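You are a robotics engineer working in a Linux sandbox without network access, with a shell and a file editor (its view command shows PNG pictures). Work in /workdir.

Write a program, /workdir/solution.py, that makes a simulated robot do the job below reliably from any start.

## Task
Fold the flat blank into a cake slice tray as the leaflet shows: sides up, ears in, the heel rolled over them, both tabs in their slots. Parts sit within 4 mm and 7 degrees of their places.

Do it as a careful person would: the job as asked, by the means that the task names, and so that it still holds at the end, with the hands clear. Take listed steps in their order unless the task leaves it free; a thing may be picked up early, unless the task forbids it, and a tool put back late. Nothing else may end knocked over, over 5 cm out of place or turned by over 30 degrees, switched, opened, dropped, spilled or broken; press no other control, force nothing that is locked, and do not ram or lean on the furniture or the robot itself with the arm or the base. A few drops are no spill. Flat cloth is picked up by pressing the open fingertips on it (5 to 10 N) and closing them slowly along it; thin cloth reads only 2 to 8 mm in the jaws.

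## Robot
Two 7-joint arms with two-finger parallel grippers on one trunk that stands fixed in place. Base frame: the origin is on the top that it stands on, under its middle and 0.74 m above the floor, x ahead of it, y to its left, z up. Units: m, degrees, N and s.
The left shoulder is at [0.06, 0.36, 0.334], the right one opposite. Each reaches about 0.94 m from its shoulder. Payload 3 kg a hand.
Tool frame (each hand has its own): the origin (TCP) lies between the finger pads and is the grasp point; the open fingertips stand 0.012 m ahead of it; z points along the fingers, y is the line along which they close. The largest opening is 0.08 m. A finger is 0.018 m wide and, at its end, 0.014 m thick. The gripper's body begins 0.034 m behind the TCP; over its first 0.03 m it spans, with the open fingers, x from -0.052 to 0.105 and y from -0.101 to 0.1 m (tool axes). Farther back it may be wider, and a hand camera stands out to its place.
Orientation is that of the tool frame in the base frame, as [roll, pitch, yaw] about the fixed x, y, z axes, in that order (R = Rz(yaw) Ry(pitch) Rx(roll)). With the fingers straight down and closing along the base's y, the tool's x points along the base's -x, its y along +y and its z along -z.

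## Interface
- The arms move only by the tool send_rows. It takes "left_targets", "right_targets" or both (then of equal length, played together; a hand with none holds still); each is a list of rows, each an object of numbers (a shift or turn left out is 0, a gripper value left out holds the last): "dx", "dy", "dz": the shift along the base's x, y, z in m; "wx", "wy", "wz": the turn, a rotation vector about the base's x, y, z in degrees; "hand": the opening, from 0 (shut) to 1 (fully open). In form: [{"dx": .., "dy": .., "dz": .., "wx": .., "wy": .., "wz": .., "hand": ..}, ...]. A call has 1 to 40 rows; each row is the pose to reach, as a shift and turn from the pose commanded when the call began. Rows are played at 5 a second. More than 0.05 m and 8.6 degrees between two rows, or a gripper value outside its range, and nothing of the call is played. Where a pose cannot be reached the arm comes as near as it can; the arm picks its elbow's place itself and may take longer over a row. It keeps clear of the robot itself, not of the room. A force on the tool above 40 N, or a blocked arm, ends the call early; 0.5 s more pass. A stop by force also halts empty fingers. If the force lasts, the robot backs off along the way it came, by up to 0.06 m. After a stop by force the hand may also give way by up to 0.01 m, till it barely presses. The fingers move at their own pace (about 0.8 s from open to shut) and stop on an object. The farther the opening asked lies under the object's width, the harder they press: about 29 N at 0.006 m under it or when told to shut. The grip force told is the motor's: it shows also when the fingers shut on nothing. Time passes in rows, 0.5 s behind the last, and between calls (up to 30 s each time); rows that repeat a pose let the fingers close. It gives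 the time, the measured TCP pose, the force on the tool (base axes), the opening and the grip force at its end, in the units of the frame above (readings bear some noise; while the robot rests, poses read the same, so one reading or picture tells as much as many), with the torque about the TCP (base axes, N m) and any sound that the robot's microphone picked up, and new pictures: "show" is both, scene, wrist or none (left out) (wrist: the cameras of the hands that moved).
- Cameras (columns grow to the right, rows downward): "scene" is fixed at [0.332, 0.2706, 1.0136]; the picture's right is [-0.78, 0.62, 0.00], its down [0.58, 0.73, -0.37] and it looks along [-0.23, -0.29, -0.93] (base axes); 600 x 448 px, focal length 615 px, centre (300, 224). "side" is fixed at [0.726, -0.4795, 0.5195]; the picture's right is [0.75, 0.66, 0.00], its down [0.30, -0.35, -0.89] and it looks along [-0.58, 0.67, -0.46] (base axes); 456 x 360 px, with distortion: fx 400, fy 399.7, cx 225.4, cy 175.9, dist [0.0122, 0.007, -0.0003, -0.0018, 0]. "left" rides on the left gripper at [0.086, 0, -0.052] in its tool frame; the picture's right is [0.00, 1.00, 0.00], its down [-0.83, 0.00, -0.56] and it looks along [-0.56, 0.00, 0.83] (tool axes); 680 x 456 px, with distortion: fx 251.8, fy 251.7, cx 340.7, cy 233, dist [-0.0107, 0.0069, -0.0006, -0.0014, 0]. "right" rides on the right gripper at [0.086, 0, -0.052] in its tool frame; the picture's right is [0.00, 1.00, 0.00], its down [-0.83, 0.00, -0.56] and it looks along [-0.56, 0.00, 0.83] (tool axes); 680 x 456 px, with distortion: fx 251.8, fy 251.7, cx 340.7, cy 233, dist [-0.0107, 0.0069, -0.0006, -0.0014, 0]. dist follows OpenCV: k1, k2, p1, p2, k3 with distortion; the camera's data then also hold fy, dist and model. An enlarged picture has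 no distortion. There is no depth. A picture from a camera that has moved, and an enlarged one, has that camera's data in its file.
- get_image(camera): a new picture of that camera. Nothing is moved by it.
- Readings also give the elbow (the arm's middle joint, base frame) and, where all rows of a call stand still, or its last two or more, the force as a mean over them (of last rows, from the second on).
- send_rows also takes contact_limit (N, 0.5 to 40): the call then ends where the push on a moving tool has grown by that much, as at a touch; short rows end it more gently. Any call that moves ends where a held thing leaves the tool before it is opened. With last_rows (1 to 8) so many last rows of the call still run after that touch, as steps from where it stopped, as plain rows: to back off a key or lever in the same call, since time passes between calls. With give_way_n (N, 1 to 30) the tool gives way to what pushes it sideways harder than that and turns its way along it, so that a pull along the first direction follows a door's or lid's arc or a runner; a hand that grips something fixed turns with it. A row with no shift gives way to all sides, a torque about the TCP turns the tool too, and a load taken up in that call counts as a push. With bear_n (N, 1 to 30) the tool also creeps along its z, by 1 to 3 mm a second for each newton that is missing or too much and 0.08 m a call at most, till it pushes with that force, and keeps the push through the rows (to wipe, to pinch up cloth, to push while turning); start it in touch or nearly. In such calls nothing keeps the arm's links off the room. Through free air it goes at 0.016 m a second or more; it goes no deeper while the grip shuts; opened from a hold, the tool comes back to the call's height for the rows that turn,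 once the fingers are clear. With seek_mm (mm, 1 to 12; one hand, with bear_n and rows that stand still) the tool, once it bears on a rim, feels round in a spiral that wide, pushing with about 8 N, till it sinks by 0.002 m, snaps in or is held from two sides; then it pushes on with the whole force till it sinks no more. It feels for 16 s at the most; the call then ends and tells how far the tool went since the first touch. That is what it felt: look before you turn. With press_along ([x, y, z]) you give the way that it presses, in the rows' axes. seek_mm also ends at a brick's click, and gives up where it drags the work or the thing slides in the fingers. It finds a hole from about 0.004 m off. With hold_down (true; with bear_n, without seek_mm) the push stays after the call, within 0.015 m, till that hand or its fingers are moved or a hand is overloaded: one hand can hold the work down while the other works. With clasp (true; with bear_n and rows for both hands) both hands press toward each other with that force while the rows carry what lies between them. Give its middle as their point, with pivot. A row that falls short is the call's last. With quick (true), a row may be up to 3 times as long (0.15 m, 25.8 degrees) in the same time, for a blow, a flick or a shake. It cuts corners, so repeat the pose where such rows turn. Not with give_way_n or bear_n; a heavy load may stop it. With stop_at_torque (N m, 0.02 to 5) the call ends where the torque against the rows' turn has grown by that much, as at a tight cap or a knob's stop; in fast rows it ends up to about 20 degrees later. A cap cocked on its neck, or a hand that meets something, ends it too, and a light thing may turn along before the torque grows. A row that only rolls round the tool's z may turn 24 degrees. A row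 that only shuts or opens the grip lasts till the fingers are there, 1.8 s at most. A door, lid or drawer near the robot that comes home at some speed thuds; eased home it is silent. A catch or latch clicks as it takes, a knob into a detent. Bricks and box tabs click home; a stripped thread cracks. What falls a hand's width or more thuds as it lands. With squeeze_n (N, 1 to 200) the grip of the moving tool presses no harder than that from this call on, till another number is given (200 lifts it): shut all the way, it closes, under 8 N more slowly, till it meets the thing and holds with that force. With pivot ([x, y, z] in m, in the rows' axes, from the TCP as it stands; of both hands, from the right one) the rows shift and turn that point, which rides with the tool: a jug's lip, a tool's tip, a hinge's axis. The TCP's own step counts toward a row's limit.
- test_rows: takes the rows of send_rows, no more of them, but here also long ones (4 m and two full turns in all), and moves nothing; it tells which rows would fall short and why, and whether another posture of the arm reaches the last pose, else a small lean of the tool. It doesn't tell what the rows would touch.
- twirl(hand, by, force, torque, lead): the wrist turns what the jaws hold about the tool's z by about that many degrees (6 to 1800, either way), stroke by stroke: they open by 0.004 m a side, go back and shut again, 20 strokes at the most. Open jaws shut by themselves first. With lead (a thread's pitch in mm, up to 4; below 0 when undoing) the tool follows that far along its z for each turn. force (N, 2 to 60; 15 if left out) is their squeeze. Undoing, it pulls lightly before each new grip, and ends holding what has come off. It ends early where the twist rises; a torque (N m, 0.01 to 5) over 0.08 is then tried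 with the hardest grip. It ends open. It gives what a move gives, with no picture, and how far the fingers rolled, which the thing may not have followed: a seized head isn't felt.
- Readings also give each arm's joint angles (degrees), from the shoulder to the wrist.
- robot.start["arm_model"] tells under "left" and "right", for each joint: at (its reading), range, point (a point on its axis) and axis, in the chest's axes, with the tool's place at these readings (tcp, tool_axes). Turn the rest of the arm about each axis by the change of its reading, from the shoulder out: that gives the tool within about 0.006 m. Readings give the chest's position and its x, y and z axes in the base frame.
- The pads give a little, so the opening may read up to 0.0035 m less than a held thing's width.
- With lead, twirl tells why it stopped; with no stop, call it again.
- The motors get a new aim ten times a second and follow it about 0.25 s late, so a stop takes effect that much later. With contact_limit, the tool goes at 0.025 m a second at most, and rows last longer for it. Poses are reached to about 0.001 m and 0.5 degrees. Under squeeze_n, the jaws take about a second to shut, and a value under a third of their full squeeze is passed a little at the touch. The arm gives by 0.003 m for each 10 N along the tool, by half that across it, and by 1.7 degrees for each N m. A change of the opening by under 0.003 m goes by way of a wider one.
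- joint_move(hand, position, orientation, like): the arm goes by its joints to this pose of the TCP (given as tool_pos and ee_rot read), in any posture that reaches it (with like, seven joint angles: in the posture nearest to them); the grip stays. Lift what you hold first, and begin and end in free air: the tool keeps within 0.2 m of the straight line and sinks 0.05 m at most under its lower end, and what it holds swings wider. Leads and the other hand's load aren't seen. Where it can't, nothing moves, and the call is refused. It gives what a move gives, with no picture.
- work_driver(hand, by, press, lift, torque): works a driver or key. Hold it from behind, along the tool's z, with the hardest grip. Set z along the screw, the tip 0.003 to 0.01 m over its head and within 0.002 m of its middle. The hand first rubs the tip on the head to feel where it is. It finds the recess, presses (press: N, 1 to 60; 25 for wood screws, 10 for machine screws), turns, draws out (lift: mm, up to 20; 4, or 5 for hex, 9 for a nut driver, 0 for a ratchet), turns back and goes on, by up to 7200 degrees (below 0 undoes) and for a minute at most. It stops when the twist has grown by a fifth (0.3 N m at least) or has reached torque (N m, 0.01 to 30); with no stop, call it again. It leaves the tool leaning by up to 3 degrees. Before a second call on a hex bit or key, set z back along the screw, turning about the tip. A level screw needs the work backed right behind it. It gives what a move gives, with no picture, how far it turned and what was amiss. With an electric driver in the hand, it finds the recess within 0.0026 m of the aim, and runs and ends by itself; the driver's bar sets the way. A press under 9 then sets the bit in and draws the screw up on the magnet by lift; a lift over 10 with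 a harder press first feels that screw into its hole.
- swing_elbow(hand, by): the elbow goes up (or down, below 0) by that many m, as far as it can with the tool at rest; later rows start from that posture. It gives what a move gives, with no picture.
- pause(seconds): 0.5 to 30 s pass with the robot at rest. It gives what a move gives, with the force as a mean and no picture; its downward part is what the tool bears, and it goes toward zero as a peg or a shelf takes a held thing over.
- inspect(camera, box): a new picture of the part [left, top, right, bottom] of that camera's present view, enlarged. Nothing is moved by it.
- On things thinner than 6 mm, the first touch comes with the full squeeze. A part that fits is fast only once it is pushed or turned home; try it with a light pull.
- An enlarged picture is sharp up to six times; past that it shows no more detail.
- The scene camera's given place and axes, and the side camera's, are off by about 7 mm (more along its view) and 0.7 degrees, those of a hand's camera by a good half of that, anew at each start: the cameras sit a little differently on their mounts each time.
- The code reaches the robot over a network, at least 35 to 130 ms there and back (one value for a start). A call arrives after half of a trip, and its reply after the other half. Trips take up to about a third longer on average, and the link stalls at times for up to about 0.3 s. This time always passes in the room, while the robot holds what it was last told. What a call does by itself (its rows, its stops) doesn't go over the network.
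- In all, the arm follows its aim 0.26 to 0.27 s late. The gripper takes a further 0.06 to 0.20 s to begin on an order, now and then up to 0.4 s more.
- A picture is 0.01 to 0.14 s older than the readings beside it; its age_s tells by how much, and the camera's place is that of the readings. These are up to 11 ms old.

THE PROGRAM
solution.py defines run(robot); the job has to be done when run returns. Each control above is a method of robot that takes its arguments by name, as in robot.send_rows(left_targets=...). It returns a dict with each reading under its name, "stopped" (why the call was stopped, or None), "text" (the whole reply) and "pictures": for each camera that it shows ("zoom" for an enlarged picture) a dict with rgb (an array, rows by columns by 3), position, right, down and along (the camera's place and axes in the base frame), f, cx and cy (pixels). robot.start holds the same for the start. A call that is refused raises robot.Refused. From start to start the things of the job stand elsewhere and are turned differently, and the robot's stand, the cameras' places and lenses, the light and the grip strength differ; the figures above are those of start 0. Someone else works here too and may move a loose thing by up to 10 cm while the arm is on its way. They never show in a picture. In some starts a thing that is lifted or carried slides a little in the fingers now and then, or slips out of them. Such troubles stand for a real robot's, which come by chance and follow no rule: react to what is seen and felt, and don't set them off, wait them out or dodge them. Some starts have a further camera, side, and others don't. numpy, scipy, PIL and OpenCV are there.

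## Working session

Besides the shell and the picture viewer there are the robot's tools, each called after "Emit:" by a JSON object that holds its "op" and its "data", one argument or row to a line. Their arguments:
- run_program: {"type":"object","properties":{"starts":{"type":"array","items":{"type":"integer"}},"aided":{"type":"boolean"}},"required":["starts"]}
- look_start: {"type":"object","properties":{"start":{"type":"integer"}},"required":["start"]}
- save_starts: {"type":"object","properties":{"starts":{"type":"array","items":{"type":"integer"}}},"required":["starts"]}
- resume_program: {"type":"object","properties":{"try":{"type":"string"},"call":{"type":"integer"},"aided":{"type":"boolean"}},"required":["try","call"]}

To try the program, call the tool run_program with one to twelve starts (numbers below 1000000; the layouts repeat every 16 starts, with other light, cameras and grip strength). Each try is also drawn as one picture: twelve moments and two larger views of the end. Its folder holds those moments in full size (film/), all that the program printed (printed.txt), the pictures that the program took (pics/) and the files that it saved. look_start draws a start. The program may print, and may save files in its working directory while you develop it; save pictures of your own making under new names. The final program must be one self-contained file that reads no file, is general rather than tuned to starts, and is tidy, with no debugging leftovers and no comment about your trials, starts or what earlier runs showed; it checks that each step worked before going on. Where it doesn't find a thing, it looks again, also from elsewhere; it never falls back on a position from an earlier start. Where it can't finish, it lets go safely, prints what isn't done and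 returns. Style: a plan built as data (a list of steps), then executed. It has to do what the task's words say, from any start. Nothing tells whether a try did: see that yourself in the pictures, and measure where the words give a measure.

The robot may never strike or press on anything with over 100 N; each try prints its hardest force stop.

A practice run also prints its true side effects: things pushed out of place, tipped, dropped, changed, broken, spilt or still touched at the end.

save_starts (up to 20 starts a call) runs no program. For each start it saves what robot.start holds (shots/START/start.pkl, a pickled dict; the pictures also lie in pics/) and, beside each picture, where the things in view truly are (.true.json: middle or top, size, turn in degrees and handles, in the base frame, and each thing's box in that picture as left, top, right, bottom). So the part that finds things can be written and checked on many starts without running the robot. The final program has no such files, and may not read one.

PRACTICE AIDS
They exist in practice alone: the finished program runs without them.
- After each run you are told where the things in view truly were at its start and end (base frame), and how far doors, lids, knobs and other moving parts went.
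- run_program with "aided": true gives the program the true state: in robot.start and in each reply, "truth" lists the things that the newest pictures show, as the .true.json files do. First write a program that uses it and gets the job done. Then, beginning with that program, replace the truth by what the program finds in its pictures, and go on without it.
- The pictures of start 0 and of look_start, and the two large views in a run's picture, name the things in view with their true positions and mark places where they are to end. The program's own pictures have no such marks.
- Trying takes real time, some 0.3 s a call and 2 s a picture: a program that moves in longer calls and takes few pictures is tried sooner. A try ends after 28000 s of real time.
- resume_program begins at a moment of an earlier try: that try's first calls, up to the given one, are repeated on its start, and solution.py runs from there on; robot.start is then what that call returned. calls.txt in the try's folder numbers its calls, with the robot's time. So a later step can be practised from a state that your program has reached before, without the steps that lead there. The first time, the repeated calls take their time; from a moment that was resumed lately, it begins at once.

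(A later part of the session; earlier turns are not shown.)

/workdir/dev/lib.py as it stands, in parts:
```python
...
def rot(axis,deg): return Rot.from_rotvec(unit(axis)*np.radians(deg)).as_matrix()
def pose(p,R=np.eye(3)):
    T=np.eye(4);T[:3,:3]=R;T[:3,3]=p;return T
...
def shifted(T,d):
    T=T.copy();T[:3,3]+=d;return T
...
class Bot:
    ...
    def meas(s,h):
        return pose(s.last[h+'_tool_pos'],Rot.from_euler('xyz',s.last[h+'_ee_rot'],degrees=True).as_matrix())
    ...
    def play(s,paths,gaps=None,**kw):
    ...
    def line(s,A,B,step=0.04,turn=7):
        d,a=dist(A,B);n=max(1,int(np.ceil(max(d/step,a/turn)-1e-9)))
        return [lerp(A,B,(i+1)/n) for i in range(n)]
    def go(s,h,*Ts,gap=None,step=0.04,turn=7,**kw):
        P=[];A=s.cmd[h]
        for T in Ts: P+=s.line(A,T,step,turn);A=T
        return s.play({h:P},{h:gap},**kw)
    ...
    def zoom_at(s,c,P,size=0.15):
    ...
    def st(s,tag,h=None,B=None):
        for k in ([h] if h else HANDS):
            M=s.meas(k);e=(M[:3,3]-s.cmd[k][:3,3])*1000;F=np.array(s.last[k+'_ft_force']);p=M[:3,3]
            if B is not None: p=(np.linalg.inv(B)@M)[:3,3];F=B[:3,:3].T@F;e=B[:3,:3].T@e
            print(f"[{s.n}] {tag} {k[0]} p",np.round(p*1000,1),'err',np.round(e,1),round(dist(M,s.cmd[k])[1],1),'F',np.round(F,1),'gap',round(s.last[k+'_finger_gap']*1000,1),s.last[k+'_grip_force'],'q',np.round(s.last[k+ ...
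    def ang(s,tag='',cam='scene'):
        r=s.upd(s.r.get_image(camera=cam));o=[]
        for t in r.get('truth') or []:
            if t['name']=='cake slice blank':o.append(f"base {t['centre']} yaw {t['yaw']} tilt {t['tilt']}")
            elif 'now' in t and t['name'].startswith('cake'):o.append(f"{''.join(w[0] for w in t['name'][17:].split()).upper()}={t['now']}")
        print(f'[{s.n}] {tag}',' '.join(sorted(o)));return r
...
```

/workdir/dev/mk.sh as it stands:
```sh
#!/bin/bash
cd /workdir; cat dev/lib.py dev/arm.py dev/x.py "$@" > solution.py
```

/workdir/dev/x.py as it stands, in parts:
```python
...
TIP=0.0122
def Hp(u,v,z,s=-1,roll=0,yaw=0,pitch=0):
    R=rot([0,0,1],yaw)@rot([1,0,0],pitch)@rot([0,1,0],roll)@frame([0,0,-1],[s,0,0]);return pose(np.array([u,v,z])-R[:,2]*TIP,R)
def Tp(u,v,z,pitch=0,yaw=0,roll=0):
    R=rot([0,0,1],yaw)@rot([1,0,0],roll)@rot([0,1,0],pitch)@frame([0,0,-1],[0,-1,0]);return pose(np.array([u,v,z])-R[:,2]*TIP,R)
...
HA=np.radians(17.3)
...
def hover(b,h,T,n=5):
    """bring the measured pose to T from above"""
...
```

View /workdir/view/a.png

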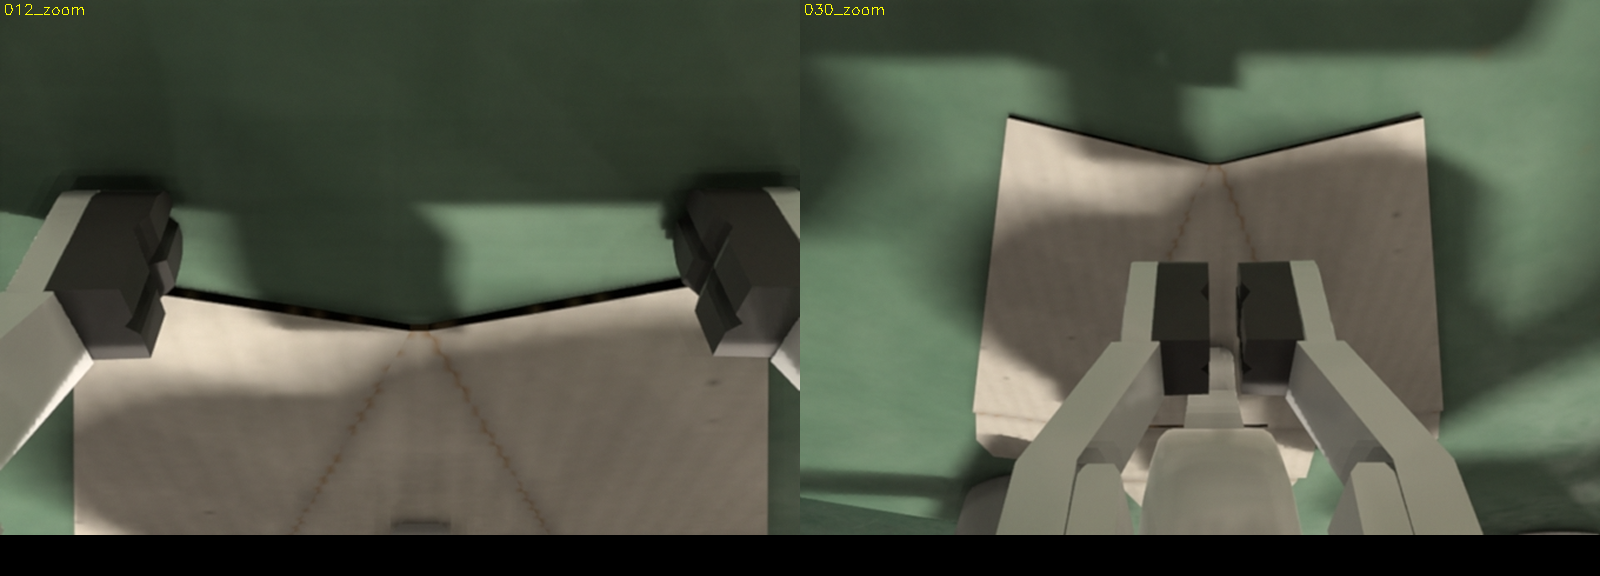

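Emit:
{"op": "resume_program", "data": {
  "try": "014_start12",
  "call": 3,
  "aided": true
}}

```text
start 12: the program ran to its end; ended at 43 s after 32 calls; force stops 0; side effects: slice is still touched; slice heel is still touched; picture: runs/022_start12/film.png
truly, at the start (base frame, m): cake slice blank middle [0.219, 0.007, 0.001], turned -61.0 degrees; leaflet middle [0.525, -0.005, 0.133], turned -90.0 degrees
truly, at the end (base frame, m): cake slice blank middle [0.218, 0.008, 0.001], turned -61.0 degrees; cake slice blank heel wall middle [0.115, -0.05, 0.001], turned to -0.0 degrees (shut 90.0, open 0.0); cake slice blank wall top middle [0.087, -0.066, 0.001], turned to 0.1 degrees (shut 90.0, open 0.0); cake slice blank right ear middle [0.177, -0.119, 0.002], turned to 0.0 degrees (shut 107.0, open 0.0); cake slice blank left ear middle [0.088, 0.039, 0.001], turned to 0.0 degrees (shut 107.0, open 0.0); cake slice blank right side middle [0.255, -0.038, 0.002], turned to 1.4 degrees (shut 90.0, open 0.0); cake slice blank left side middle [0.199, 0.063, 0.001], turned to 0.0 degrees (shut 90.0, open 0.0); cake slice blank inner wall middle [0.061, -0.08, 0.001], turned to 0.0 degrees (shut 90.0, open 0.0); leaflet middle [0.525, -0.005, 0.133], turned -90.0 degrees
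truly, parts that move: cake slice blank left side turns from 90 (shut) to 0 (open) degrees: -0 at the start, -0 to -0 on the way, 0 at the end; cake slice blank right side turns from 90 (shut) to 0 (open) degrees: -0 at the start, -0 to 6.6 on the way, 1.4 at the end; cake slice blank left ear turns from 107 (shut) to 0 (open) degrees: -0 at the start, -0 to -0 on the way, 0 at the end; cake slice blank heel wall turns from 90 (shut) to 0 (open) degrees: -0 at the start, -0 to -0 on the way, -0 at the end; cake slice blank right ear turns from 107 (shut) to 0 (open) degrees: -0 at the start, -0 to -0 on the way, 0 at the end; cake slice blank wall top turns from 90 (shut) to 0 (open) degrees: -0 at the start, -0 to 0.1 on the way, 0.1 at the end; cake slice blank inner wall turns from 90 (shut) to 0 (open) degrees: -0 at the start, -0 to -0 on the way, 0 at the end
[2] press r p [18.5 -0.3 14. ] err [ 0.4 -0.3  4.8] 0.4 F [-0.8 -3.8 17.4] gap 80.0 0.1 q [ -9  49  61 153 -92  41  14]
[4]  HW=-0.0 IW=0.0 LE=0.0 LS=0.0 RE=0.0 RS=0.0 WT=0.0 base [0.219, 0.008, 0.001] yaw -60.0 tilt 0
[10] T l p [206.1   0.3  12.5] err [-0.2  0.7 -0.9] 0.3 F [-0.8  0.1  0. ] gap 80.1 0.1 q [ 42  22   3 153 -13   5 -93]
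[11] u l p [206.   -0.3  13.7] err [0.7 0.1 0.2] 0.2 F [-0.1  0.2 -0.2] gap 80.1 0.0 q [ 42  22   3 153 -13   5 -93]
[12] u l p [204.6  -0.3  12.6] err [ 0.3  0.  -0.5] 0.2 F [-0.1 -0.   0. ] gap 80.1 0.0 q [ 42  22   3 153 -13   5 -93]
[13] u l p [203.2  -0.5  12.6] err [-0.1 -0.1 -0.6] 0.3 F [ 0.6 -0.1  0.4] gap 80.1 0.1 q [ 43  22   3 153 -13   5 -93]
[14] u l p [203.2  -0.5  12.7] err [ 0.9 -0.1 -0.6] 0.3 F [-0.3  0.4  0. ] gap 80.1 0.0 q [ 43  22   3 153 -13   5 -93]
[15] u l p [201.7  -0.7  12.7] err [ 0.3 -0.3 -0.6] 0.1 F [ 1.5 -0.  -0.2] gap 80.1 0.2 q [ 43  22   3 153 -13   5 -92]
[16] u l p [201.2  -0.7  12.7] err [ 0.8 -0.4 -0.7] 0.1 F [ 4.7  0.6 -0.8] gap 80.1 0.1 q [ 43  22   3 153 -13   5 -92]
[17] u l p [200.8  -0.6  12.9] err [ 1.4 -0.3 -0.5] 0.2 F [3.9 0.1 0.2] gap 80.1 0.1 q [ 43  22   3 153 -13   5 -92]
[18] u l p [200.2  -1.1  12.8] err [ 1.8 -0.7 -0.6] 0.5 F [ 6.6 -0.2  0.6] gap 80.1 0.0 q [ 44  22   3 153 -13   5 -92]
[20] a6 l p [200.   -0.5  19.5] err [ 1.8 -0.2  0.2] 0.3 F [ 5.4  0.5 -1. ] gap 80.1 0.0 q [ 43  21   3 154 -13   6 -92]
[21]  HW=-0.0 IW=0.0 LE=0.0 LS=0.0 RE=0.0 RS=6.6 WT=0.0 base [0.218, 0.008, 0.001] yaw -61.0 tilt 0
[22] a20 l p [197.4  -0.2  31.9] err [ 0.1  0.1 -0.8] 0.4 F [ 0.2  0.1 -0.1] gap 73.3 0.1 q [ 42  18   4 155 -12   7 -92]
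[23]  HW=-0.0 IW=0.0 LE=0.0 LS=0.0 RE=0.0 RS=1.4 WT=0.1 base [0.218, 0.007, 0.001] yaw -61.0 tilt 0
[24] a40 l p [194.1   0.2  49.4] err [-0.3  0.6 -0.3] 0.2 F [-0.1  0.3  0.2] gap 54.6 0.1 q [ 40  14   8 156 -10  10 -94]
[25]  HW=-0.0 IW=0.0 LE=0.0 LS=0.0 RE=0.0 RS=1.4 WT=0.1 base [0.218, 0.007, 0.001] yaw -61.0 tilt 0
[26] a56 l p [191.2   0.1  59.6] err [ 0.3  0.5 -0.6] 0.1 F [0.3 0.4 0.4] gap 32.4 0.0 q [ 39  12   9 156  -9  12 -94]
[27]  HW=-0.0 IW=0.0 LE=0.0 LS=0.0 RE=0.0 RS=1.4 WT=0.1 base [0.218, 0.007, 0.001] yaw -61.0 tilt 0
[28] a72 l p [186.6  -0.3  67.1] err [-0.2  0.1 -0.1] 0.1 F [-0.8 -0.1 -0.4] gap 11.8 0.0 q [ 39  11  10 157  -8  13 -94]
[29]  HW=-0.0 IW=0.0 LE=0.0 LS=0.0 RE=0.0 RS=1.4 WT=0.1 base [0.218, 0.008, 0.001] yaw -61.0 tilt 0
[32]  HW=-0.0 IW=0.0 LE=0.0 LS=0.0 RE=0.0 RS=1.4 WT=0.1 base [0.218, 0.008, 0.001] yaw -61.0 tilt 0
```

```bash
cd /workdir
cat > dev/e9.py <<'E'
def run(robot):
    b=Bot(robot);H,T='right','left'
    B=pose([.1425,-.0354,0],rot([0,0,1],29))
    b.go(H,B@Hp(-.007,0,.01));b.go(H,B@Hp(-.007,0,-.0045,roll=.5),step=.002);b.st('press',H,B)
    b.go(T,B@Tp(.21,0,.15),gap=0)
    for k in(1,-1):
        n=np.array([np.sin(HA),k*np.cos(HA),0]);a=np.array([-np.cos(HA),k*np.sin(HA),0]);O=np.array([.175,0,0])+a*.02
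        P=lambda r,z:B@Tp(*(O+n*(r+.014)+[0,0,z]),yaw=-k*17.3)
        S=B@pose(O,np.column_stack([np.cross(n,[0,0,1]),n,[0,0,1]]))
        b.go(T,P(.075,.08),P(.064,.006));b.ang('','left')
        off=hover(b,T,P(.064,.0005));b.st('T',T,S)
        kw=dict(bear_n=5,press_along=[float(x) for x in -B[:3,:3]@n])
        b.play({T:[b.cmd[T]]*8},**kw);b.st('touch',T,S)
        for dz in(.004,.008,.012):
            b.go(T,shifted(b.cmd[T],[0,0,dz]),step=.001,**kw);b.st('lift',T,S);b.ang('','left')
        p=(np.linalg.inv(S)@b.meas(T))[:3,3];y,z=p[1]-.014,p[2]-TIP;r=np.hypot(y,z);t0=np.arctan2(z,y);print('r',r,np.degrees(t0))
        ts=np.linspace(t0,np.radians(92),24)[1:];rs=np.linspace(r,.05,24)[1:]
        for i in(0,8,16):
            b.play({T:[P(r*np.cos(t),r*np.sin(t)) for r,t in zip(rs[i:i+8],ts[i:i+8])]});b.st('arc',T,S);b.ang('','left')
        b.zoom_at('left',B@[.13,0,0.03,1],.25)
        b.go(T,P(.06,.05),P(.06,.08));b.ang('','left')
E
dev/mk.sh dev/e9.py
```

```text
(no output)
```

Emit:
{"op": "resume_program", "data": {
  "try": "014_start12",
  "call": 3,
  "aided": true
}}

```text
start 12: the program ran to its end; ended at 64 s after 48 calls; force stops 0; side effects: slice is still touched; slice heel is still touched; slice roll is still touched; picture: runs/023_start12/film.png
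truly, at the start (base frame, m): cake slice blank middle [0.219, 0.007, 0.001], turned -61.0 degrees; leaflet middle [0.525, -0.005, 0.133], turned -90.0 degrees
truly, at the end (base frame, m): cake slice blank middle [0.218, 0.009, 0.001], turned -60.0 degrees; cake slice blank heel wall middle [0.116, -0.05, 0.001], turned to -0.0 degrees (shut 90.0, open 0.0); cake slice blank wall top middle [0.088, -0.066, 0.001], turned to 0.3 degrees (shut 90.0, open 0.0); cake slice blank left ear middle [0.09, 0.03, 0.021], turned to 0.0 degrees (shut 107.0, open 0.0); cake slice blank inner wall middle [0.062, -0.081, 0.001], turned to -0.0 degrees (shut 90.0, open 0.0); cake slice blank right ear middle [0.177, -0.118, 0.007], turned to 0.0 degrees (shut 107.0, open 0.0); cake slice blank left side middle [0.2, 0.055, 0.022], turned to 44.3 degrees (shut 90.0, open 0.0); cake slice blank right side middle [0.255, -0.036, 0.007], turned to 12.3 degrees (shut 90.0, open 0.0); leaflet middle [0.525, -0.005, 0.133], turned -90.0 degrees
truly, parts that move: cake slice blank left side turns from 90 (shut) to 0 (open) degrees: -0 at the start, -0 to 90.6 on the way, 44.3 at the end; cake slice blank right side turns from 90 (shut) to 0 (open) degrees: -0 at the start, -0 to 22.9 on the way, 12.3 at the end; cake slice blank left ear turns from 107 (shut) to 0 (open) degrees: -0 at the start, -0 to -0 on the way, 0 at the end; cake slice blank heel wall turns from 90 (shut) to 0 (open) degrees: -0 at the start, -0 to -0 on the way, -0 at the end; cake slice blank right ear turns from 107 (shut) to 0 (open) degrees: -0 at the start, -0 to -0 on the way, 0 at the end; cake slice blank wall top turns from 90 (shut) to 0 (open) degrees: -0 at the start, -0 to 0.3 on the way, 0.3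 at the end; cake slice blank inner wall turns from 90 (shut) to 0 (open) degrees: -0 at the start, -0 to -0 on the way, -0 at the end
  7.1] gap 0.1 31.7 q [  36    8   12  166  -14    6 -107]
[17]  HW=-0.0 IW=-0.0 LE=0.0 LS=46.5 RE=0.0 RS=0.1 WT=0.3 base [0.22, 0.006, 0.001] yaw -61.0 tilt 0
[18] arc l p [-0.4 30.2 62.4] err [-0.4 -0.8 -0.3] 0.2 F [ 1.   1.  -0.2] gap 0.1 31.6 q [  36    8   14  163  -12    9 -106]
[19]  HW=-0.0 IW=-0.0 LE=0.0 LS=74.3 RE=0.0 RS=0.1 WT=0.3 base [0.22, 0.006, 0.001] yaw -61.0 tilt 0
[20] arc l p [-0.6 13.4 62.5] err [-0.6  1.2  0.3] 0.3 F [-1.   4.4  3.6] gap 0.1 31.6 q [  37   10   14  160  -12   10 -105]
[21]  HW=-0.0 IW=-0.0 LE=0.0 LS=90.6 RE=0.0 RS=0.1 WT=0.3 base [0.22, 0.006, 0.001] yaw -61.0 tilt 0
[24]  HW=-0.0 IW=-0.0 LE=0.0 LS=44.3 RE=0.0 RS=0.1 WT=0.3 base [0.22, 0.006, 0.001] yaw -61.0 tilt 0
[26]  HW=-0.0 IW=-0.0 LE=0.0 LS=44.3 RE=0.0 RS=0.1 WT=0.3 base [0.22, 0.006, 0.001] yaw -61.0 tilt 0
[32] T l p [ 0.8 78.4 13.5] err [1.1 1.  0.3] 0.1 F [-0.4 -0.8 -0.4] gap 0.1 31.7 q [ 41  28  10 139 -20  14 -65]
[33] touch l p [-0.1 73.4 13.9] err [0. 0. 0.] 0.0 F [-2.9  3.7 -0.2] gap 0.1 31.6 q [ 41  27   9 141 -20  13 -65]
[34] lift l p [-0.5 72.3 17.7] err [0. 0. 0.] 0.0 F [-1.4  3.2  0.3] gap 0.1 31.5 q [ 41  27  10 141 -20  13 -65]
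[35]  HW=-0.0 IW=-0.0 LE=0.0 LS=44.3 RE=0.0 RS=4.5 WT=0.3 base [0.218, 0.008, 0.001] yaw -60.0 tilt 0
[36] lift l p [-0.5 70.7 25.1] err [0. 0. 0.] 0.0 F [-2.9  4.9 -0.2] gap 0.1 31.5 q [ 40  25  10 142 -20  14 -65]
[37]  HW=-0.0 IW=-0.0 LE=0.0 LS=44.3 RE=0.0 RS=11.9 WT=0.3 base [0.218, 0.008, 0.001] yaw -60.0 tilt 0
[38] lift l p [ 0.5 67.2 37.2] err [0. 0. 0.] 0.0 F [-0.5  3.   0.4] gap 0.1 31.5 q [ 39  23  12 143 -18  15 -66]
[39]  HW=-0.0 IW=-0.0 LE=0.0 LS=44.3 RE=0.0 RS=22.9 WT=0.3 base [0.218, 0.008, 0.001] yaw -60.0 tilt 0
r 0.0587911656214492 25.16547303114472
[40] arc l p [ 0.  50.7 54.5] err [ 0.  -0.3  0.6] 0.2 F [ 0.6 -0.8  0.1] gap 0.1 31.5 q [ 36  18  15 147 -16  16 -68]
[41]  HW=-0.0 IW=-0.0 LE=0.0 LS=44.3 RE=0.0 RS=12.3 WT=0.3 base [0.218, 0.009, 0.001] yaw -60.0 tilt 0
[42] arc l p [ 0.3 29.8 62. ] err [ 0.3 -0.8 -0.2] 0.2 F [0.2 0.4 0.2] gap 0.1 31.2 q [ 36  15  16 151 -15  15 -68]
[43]  HW=-0.0 IW=-0.0 LE=0.0 LS=44.3 RE=0.0 RS=12.3 WT=0.3 base [0.218, 0.009, 0.001] yaw -60.0 tilt 0
[44] arc l p [ 0.1 12.1 62.4] err [ 0.1 -0.2  0.2] 0.2 F [ 0.1 -1.   0.4] gap 0.1 32.5 q [ 36  13  16 154 -15  14 -68]
[45]  HW=-0.0 IW=-0.0 LE=0.0 LS=44.3 RE=0.0 RS=12.3 WT=0.3 base [0.218, 0.009, 0.001] yaw -60.0 tilt 0
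[48]  HW=-0.0 IW=-0.0 LE=0.0 LS=44.3 RE=0.0 RS=12.3 WT=0.3 base [0.218, 0.009, 0.001] yaw -60.0 tilt 0
```

```bash
cd /workdir; head -16 runs/023_start12/printed.txt | cut -c1-130; python3 dev/m.py last 2 700 zoom
```

```text
[2] press r p [-6.2 -0.2 14. ] err [ 0.7 -0.2  6.3] 0.4 F [-1.3 -4.8 21.2] gap 80.0 0.1 q [ -8  48  61 155 -94  40  19]
[5]  HW=-0.0 IW=-0.0 LE=0.0 LS=0.1 RE=0.0 RS=0.0 WT=0.3 base [0.219, 0.008, 0.001] yaw -60.0 tilt 0
[8] T l p [-0.  78.  12.5] err [ 0.3 -0.9 -0.7] 0.3 F [-0.1  1.4  0.5] gap 0.1 31.5 q [  50   18   -6  167  -20   -5 -103]
[9] touch l p [-0.3 75.3 12.4] err [0. 0. 0.] 0.0 F [1.6 4.3 1.3] gap 0.1 30.8 q [  50   18   -5  166  -20   -4 -103]
[10] lift l p [-0.1 75.  16.1] err [0. 0. 0.] 0.0 F [-0.3  3.6  0.2] gap 0.1 31.5 q [  50   17   -5  166  -20   -4 -103]
[11]  HW=-0.0 IW=-0.0 LE=0.0 LS=3.6 RE=0.0 RS=0.0 WT=0.3 base [0.219, 0.007, 0.001] yaw -61.0 tilt 0
[12] lift l p [-0.  73.7 24.2] err [0. 0. 0.] 0.0 F [ 2.6  4.3 -0.6] gap 0.1 31.7 q [  48   15   -3  167  -21   -2 -103]
[13]  HW=-0.0 IW=-0.0 LE=0.0 LS=11.3 RE=0.0 RS=0.0 WT=0.3 base [0.219, 0.007, 0.001] yaw -61.0 tilt 0
[14] lift l p [-0.2 69.5 37.1] err [0. 0. 0.] 0.0 F [ 1.6  2.5 -0.3] gap 0.1 31.9 q [  44   12    2  167  -20    1 -103]
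[15]  HW=-0.0 IW=-0.0 LE=0.0 LS=23.6 RE=0.0 RS=0.0 WT=0.3 base [0.22, 0.007, 0.001] yaw -61.0 tilt 0
r 0.060825661914973676 24.165057584392887
[16] arc l p [ 0.5 53.5 55.7] err [0.5 1.2 1.3] 0.2 F [-0.7  9.6  7.1] gap 0.1 31.7 q [  36    8   12  166  -14    6 -107]
[17]  HW=-0.0 IW=-0.0 LE=0.0 LS=46.5 RE=0.0 RS=0.1 WT=0.3 base [0.22, 0.006, 0.001] yaw -61.0 tilt 0
[18] arc l p [-0.4 30.2 62.4] err [-0.4 -0.8 -0.3] 0.2 F [ 1.   1.  -0.2] gap 0.1 31.6 q [  36    8   14  163  -12    9 -106]
[19]  HW=-0.0 IW=-0.0 LE=0.0 LS=74.3 RE=0.0 RS=0.1 WT=0.3 base [0.22, 0.006, 0.001] yaw -61.0 tilt 0
[20] arc l p [-0.6 13.4 62.5] err [-0.6  1.2  0.3] 0.3 F [-1.   4.4  3.6] gap 0.1 31.6 q [  37   10   14  160  -12   10 -105]
/workdir/runs/023_start12 ['031_zoom.png', '059_zoom.png']
```

View /workdir/view/a.png

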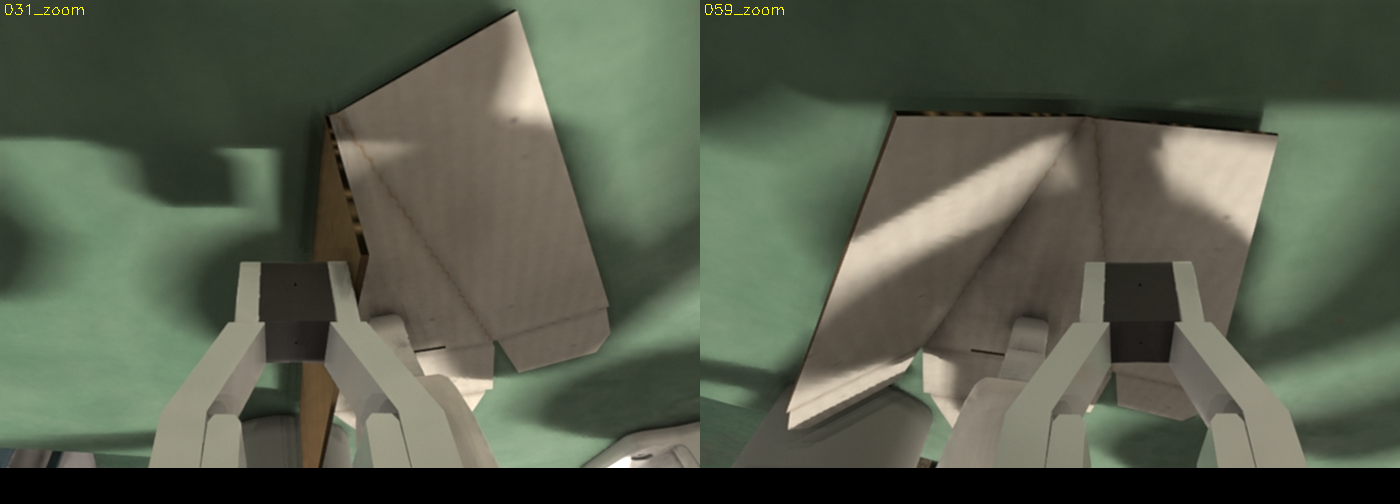

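```bash
cd /workdir
cat >> dev/x.py <<'E'
def down_to(b,h,T):
    b.go(h,shifted(T,[0,0,.0008]),step=.004)
    for i in range(4):
        e=b.meas(h)[2,3]-T[2,3]
        if e<.0004:break
        b.go(h,shifted(b.cmd[h],[0,0,-e*.8]))
def pick_edge(b,h,n,N,rise,tag=''):
    kw=dict(bear_n=N,press_along=[float(x) for x in -n])
    b.play({h:[b.cmd[h]]*8},**kw);z=b.meas(h)[2,3]-TIP;M=b.meas(h)
    D=shifted(b.cmd[h],[0,0,-z-.0006]);b.play({h:[D,D,D]+b.line(D,shifted(D,[0,0,.006]),.001)+b.line(shifted(D,[0,0,.006]),shifted(D,[0,0,rise]),.0016)},**kw)
    print(tag,'touch z',round(z*1000,1),'moved in',round((M[:3,3]-b.meas(h)[:3,3])@n*1000,1),'z',round((b.meas(h)[2,3]-TIP)*1000,1),'F',np.round(b.last[h+'_ft_force'],1))
E
cat > dev/e9.py <<'E'
def run(robot):
    b=Bot(robot);H,T='right','left'
    B=pose([.1425,-.0354,0],rot([0,0,1],29))
    b.go(T,B@Tp(.21,0,.15),gap=0)
    for k in(1,-1):
        b.go(H,B@Hp(-.01,-k*.018,.008));b.go(H,B@Hp(-.01,-k*.018,-.004,roll=.5),step=.002)
        n=np.array([np.sin(HA),k*np.cos(HA),0]);a=np.array([-np.cos(HA),k*np.sin(HA),0]);O=np.array([.175,0,0])+a*.02
        P=lambda r,z:B@Tp(*(O+n*(r+.014)+[0,0,z]),yaw=-k*17.3)
        S=B@pose(O,np.column_stack([np.cross(n,[0,0,1]),n,[0,0,1]]))
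        b.go(T,P(.07,.08),P(.065,.006));down_to(b,T,P(.065,.0005))
        pick_edge(b,T,B[:3,:3]@n,5,.036);b.ang('lift','left')
        b.go(T,P(.066,.036),P(.064,.006),step=.02);b.ang('rest','left')
        W=[(.0585,.009),(.056,.015),(.0515,.024),(.046,.032),(.038,.039),(.02,.044),(0,.044)]
        b.go(T,*[P(*w) for w in W[:4]],step=.003);b.st('arc',T,S);b.ang('','left')
        b.go(T,*[P(*w) for w in W[4:]],P(-.016,.042),step=.004);b.st('arc',T,S);b.ang('','left')
        b.go(T,P(.04,.044),P(.04,.08),step=.01);b.ang('','left')
        b.go(H,shifted(b.cmd[H],[0,0,.012]))
    b.go(H,B@Hp(-.02,0,.008));b.go(H,B@Hp(-.02,0,-.002,roll=.5),step=.002)
    b.go(T,B@Tp(.21,0,.08),B@Tp(.21,0,.018),gap=.08);b.go(T,B@Tp(.155,0,.018),step=.008);b.st('in',T,B);b.ang('','left')
    b.zoom_at('left',B@[.13,0,0.03,1],.2)
    for g in(.05,.036,.03,.026,.022):
        b.play({T:[b.cmd[T]]*3},{T:g});b.st('close',T,B);b.ang('','left')
    b.zoom_at('left',B@[.13,0,0.03,1],.2)
E
dev/mk.sh dev/e9.py
```

```text
(no output)
```

Emit:
{"op": "resume_program", "data": {
  "try": "014_start12",
  "call": 3,
  "aided": true
}}

```text
start 12: the program ran to its end; ended at 89 s after 53 calls; force stops 0; side effects: slice is still touched; slice roll is still touched; slice inner is still touched; picture: runs/024_start12/film.png
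truly, at the start (base frame, m): cake slice blank middle [0.219, 0.007, 0.001], turned -61.0 degrees; leaflet middle [0.525, -0.005, 0.133], turned -90.0 degrees
truly, at the end (base frame, m): cake slice blank middle [0.219, 0.009, 0.001], turned -60.0 degrees; cake slice blank heel wall middle [0.117, -0.05, 0.001], turned to -0.0 degrees (shut 90.0, open 0.0); cake slice blank wall top middle [0.089, -0.066, 0.001], turned to -0.0 degrees (shut 90.0, open 0.0); cake slice blank inner wall middle [0.063, -0.081, 0.001], turned to 0.1 degrees (shut 90.0, open 0.0); cake slice blank right side middle [0.256, -0.036, 0.004], turned to 5.0 degrees (shut 90.0, open 0.0); cake slice blank left side middle [0.199, 0.064, 0.001], turned to 0.0 degrees (shut 90.0, open 0.0); cake slice blank right ear middle [0.179, -0.118, 0.004], turned to 0.0 degrees (shut 107.0, open 0.0); cake slice blank left ear middle [0.089, 0.039, 0.001], turned to 0.0 degrees (shut 107.0, open 0.0); leaflet middle [0.525, -0.005, 0.133], turned -90.0 degrees
truly, parts that move: cake slice blank left side turns from 90 (shut) to 0 (open) degrees: -0 at the start, -0 to -0 on the way, 0 at the end; cake slice blank right side turns from 90 (shut) to 0 (open) degrees: -0 at the start, -0 to 5 on the way, 5 at the end; cake slice blank left ear turns from 107 (shut) to 0 (open) degrees: -0 at the start, -0 to -0 on the way, 0 at the end; cake slice blank heel wall turns from 90 (shut) to 0 (open) degrees: -0 at the start, -0 to -0 on the way, -0 at the end; cake slice blank right ear turns from 107 (shut) to 0 (open) degrees: -0 at the start, -0 to -0 on the way, 0 at the end; cake slice blank wall top turns from 90 (shut) to 0 (open) degrees: -0 at the start, -0 to 0.3 on the way, -0 at the end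; cake slice blank inner wall turns from 90 (shut) to 0 (open) degrees: -0 at the start, -0 to 0.1 on the way, 0.1 at the end
e [0.22, 0.007, 0.001] yaw -61.0 tilt 0
[15] arc l p [ 0.5 -1.5 54.3] err [0.5 0.5 0.1] 0.1 F [-0.7  0.4 -0.5] gap 0.0 31.9 q [  73   13  -14  157   16   10 -124]
[16]  HW=-0.0 IW=-0.0 LE=0.0 LS=0.0 RE=0.0 RS=0.0 WT=0.2 base [0.22, 0.007, 0.001] yaw -61.0 tilt 0
[18]  HW=-0.0 IW=-0.0 LE=0.0 LS=0.0 RE=0.0 RS=0.0 WT=0.3 base [0.22, 0.007, 0.001] yaw -61.0 tilt 0
 touch z 1.3 moved in 13.0 z 34.7 F [0.5 0.5 0.1]
[27] lift HW=-0.0 IW=-0.0 LE=0.0 LS=0.0 RE=0.0 RS=5.0 WT=0.3 base [0.218, 0.01, 0.001] yaw -60.0 tilt 0
[29] rest HW=-0.0 IW=-0.0 LE=0.0 LS=0.0 RE=0.0 RS=5.0 WT=0.3 base [0.218, 0.01, 0.001] yaw -60.0 tilt 0
[30] arc l p [-0.  60.8 43.6] err [-0.   0.8 -0.6] 0.3 F [0.1 0.8 0.2] gap 0.0 32.2 q [ 35  22  16 144 -20  16 -65]
[31]  HW=-0.0 IW=-0.0 LE=0.0 LS=0.0 RE=0.0 RS=5.0 WT=0.3 base [0.219, 0.01, 0.001] yaw -60.0 tilt 0
[32] arc l p [ 0.8 -1.8 54.5] err [0.8 0.2 0.3] 0.3 F [-0.5  0.4 -0.5] gap 0.0 32.1 q [ 34  14  18 156 -20  12 -64]
[33]  HW=-0.0 IW=-0.0 LE=0.0 LS=0.0 RE=0.0 RS=5.0 WT=0.3 base [0.219, 0.01, 0.001] yaw -60.0 tilt 0
[35]  HW=-0.0 IW=0.0 LE=0.0 LS=0.0 RE=0.0 RS=5.0 WT=0.3 base [0.219, 0.009, 0.001] yaw -60.0 tilt 0
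[40] in l p [154.9  -0.   29.9] err [-0.1 -0.  -0.3] 0.2 F [ 0.3 -0.6  0.3] gap 79.7 0.1 q [ 38  19  11 155 -27   8 -76]
[41]  HW=-0.0 IW=0.1 LE=0.0 LS=0.0 RE=0.0 RS=5.0 WT=-0.0 base [0.219, 0.009, 0.001] yaw -60.0 tilt 0
[43] close l p [155.1  -0.1  29.9] err [ 0.1 -0.1 -0.3] 0.2 F [-0.8 -1.  -0.1] gap 49.6 0.0 q [ 38  19  11 155 -26   8 -76]
[44]  HW=-0.0 IW=0.1 LE=0.0 LS=0.0 RE=0.0 RS=5.0 WT=-0.0 base [0.219, 0.009, 0.001] yaw -60.0 tilt 0
[45] close l p [155.1  -0.1  29.9] err [ 0.1 -0.1 -0.3] 0.2 F [-0.  -0.2  1. ] gap 35.8 0.1 q [ 38  19  11 155 -26   8 -76]
[46]  HW=-0.0 IW=0.1 LE=0.0 LS=0.0 RE=0.0 RS=5.0 WT=-0.0 base [0.219, 0.009, 0.001] yaw -60.0 tilt 0
[47] close l p [155.1  -0.1  29.9] err [ 0.1 -0.1 -0.3] 0.2 F [-0.2  0.   0.8] gap 29.7 0.0 q [ 38  19  11 155 -26   8 -76]
[48]  HW=-0.0 IW=0.1 LE=0.0 LS=0.0 RE=0.0 RS=5.0 WT=-0.0 base [0.219, 0.009, 0.001] yaw -60.0 tilt 0
[49] close l p [155.1  -0.1  29.9] err [ 0.1 -0.1 -0.3] 0.2 F [-0.8 -0.   0.2] gap 25.7 0.1 q [ 38  19  11 155 -26   8 -76]
[50]  HW=-0.0 IW=0.1 LE=0.0 LS=0.0 RE=0.0 RS=5.0 WT=-0.0 base [0.219, 0.009, 0.001] yaw -60.0 tilt 0
[51] close l p [155.1  -0.1  29.9] err [ 0.1 -0.1 -0.3] 0.2 F [-0.3  0.5 -0.2] gap 21.6 0.1 q [ 38  19  11 155 -26   8 -76]
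[52]  HW=-0.0 IW=0.1 LE=0.0 LS=0.0 RE=0.0 RS=5.0 WT=-0.0 base [0.219, 0.009, 0.001] yaw -60.0 tilt 0
```

```bash
cd /workdir; cat > dev/p.sh <<'E'
#!/bin/bash
f=$(ls -td /workdir/runs/*/ | head -1); sed -E 's/ q \[.*//; s/ base \[/ [/; s/ tilt 0//; s/ (HW|IW|WT|LE|RE|LS|RS)=-?0\.[0-4]//g' $f/printed.txt | cut -c1-${1:-150}
E
chmod +x dev/p.sh; dev/p.sh; python3 dev/m.py last 2 700 zoom
```

```text
 touch z 0.3 moved in 21.4 z 35.1 F [-0.1  0.5 -0.2]
[10] lift [0.22, 0.007, 0.001] yaw -61.0
[12] rest [0.22, 0.007, 0.001] yaw -61.0
[13] arc l p [ 0.5 60.4 44.5] err [0.5 0.4 0.3] 0.1 F [ 0.4 -0.2  0.4] gap 0.0 31.3
[14]  [0.22, 0.007, 0.001] yaw -61.0
[15] arc l p [ 0.5 -1.5 54.3] err [0.5 0.5 0.1] 0.1 F [-0.7  0.4 -0.5] gap 0.0 31.9
[16]  [0.22, 0.007, 0.001] yaw -61.0
[18]  [0.22, 0.007, 0.001] yaw -61.0
 touch z 1.3 moved in 13.0 z 34.7 F [0.5 0.5 0.1]
[27] lift RS=5.0 [0.218, 0.01, 0.001] yaw -60.0
[29] rest RS=5.0 [0.218, 0.01, 0.001] yaw -60.0
[30] arc l p [-0.  60.8 43.6] err [-0.   0.8 -0.6] 0.3 F [0.1 0.8 0.2] gap 0.0 32.2
[31]  RS=5.0 [0.219, 0.01, 0.001] yaw -60.0
[32] arc l p [ 0.8 -1.8 54.5] err [0.8 0.2 0.3] 0.3 F [-0.5  0.4 -0.5] gap 0.0 32.1
[33]  RS=5.0 [0.219, 0.01, 0.001] yaw -60.0
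[35]  RS=5.0 [0.219, 0.009, 0.001] yaw -60.0
[40] in l p [154.9  -0.   29.9] err [-0.1 -0.  -0.3] 0.2 F [ 0.3 -0.6  0.3] gap 79.7 0.1
[41]  RS=5.0 [0.219, 0.009, 0.001] yaw -60.0
[43] close l p [155.1  -0.1  29.9] err [ 0.1 -0.1 -0.3] 0.2 F [-0.8 -1.  -0.1] gap 49.6 0.0
[44]  RS=5.0 [0.219, 0.009, 0.001] yaw -60.0
[45] close l p [155.1  -0.1  29.9] err [ 0.1 -0.1 -0.3] 0.2 F [-0.  -0.2  1. ] gap 35.8 0.1
[46]  RS=5.0 [0.219, 0.009, 0.001] yaw -60.0
[47] close l p [155.1  -0.1  29.9] err [ 0.1 -0.1 -0.3] 0.2 F [-0.2  0.   0.8] gap 29.7 0.0
[48]  RS=5.0 [0.219, 0.009, 0.001] yaw -60.0
[49] close l p [155.1  -0.1  29.9] err [ 0.1 -0.1 -0.3] 0.2 F [-0.8 -0.   0.2] gap 25.7 0.1
[50]  RS=5.0 [0.219, 0.009, 0.001] yaw -60.0
[51] close l p [155.1  -0.1  29.9] err [ 0.1 -0.1 -0.3] 0.2 F [-0.3  0.5 -0.2] gap 21.6 0.1
[52]  RS=5.0 [0.219, 0.009, 0.001] yaw -60.0
/workdir/runs/024_start12 ['057_zoom.png', '069_zoom.png']
```

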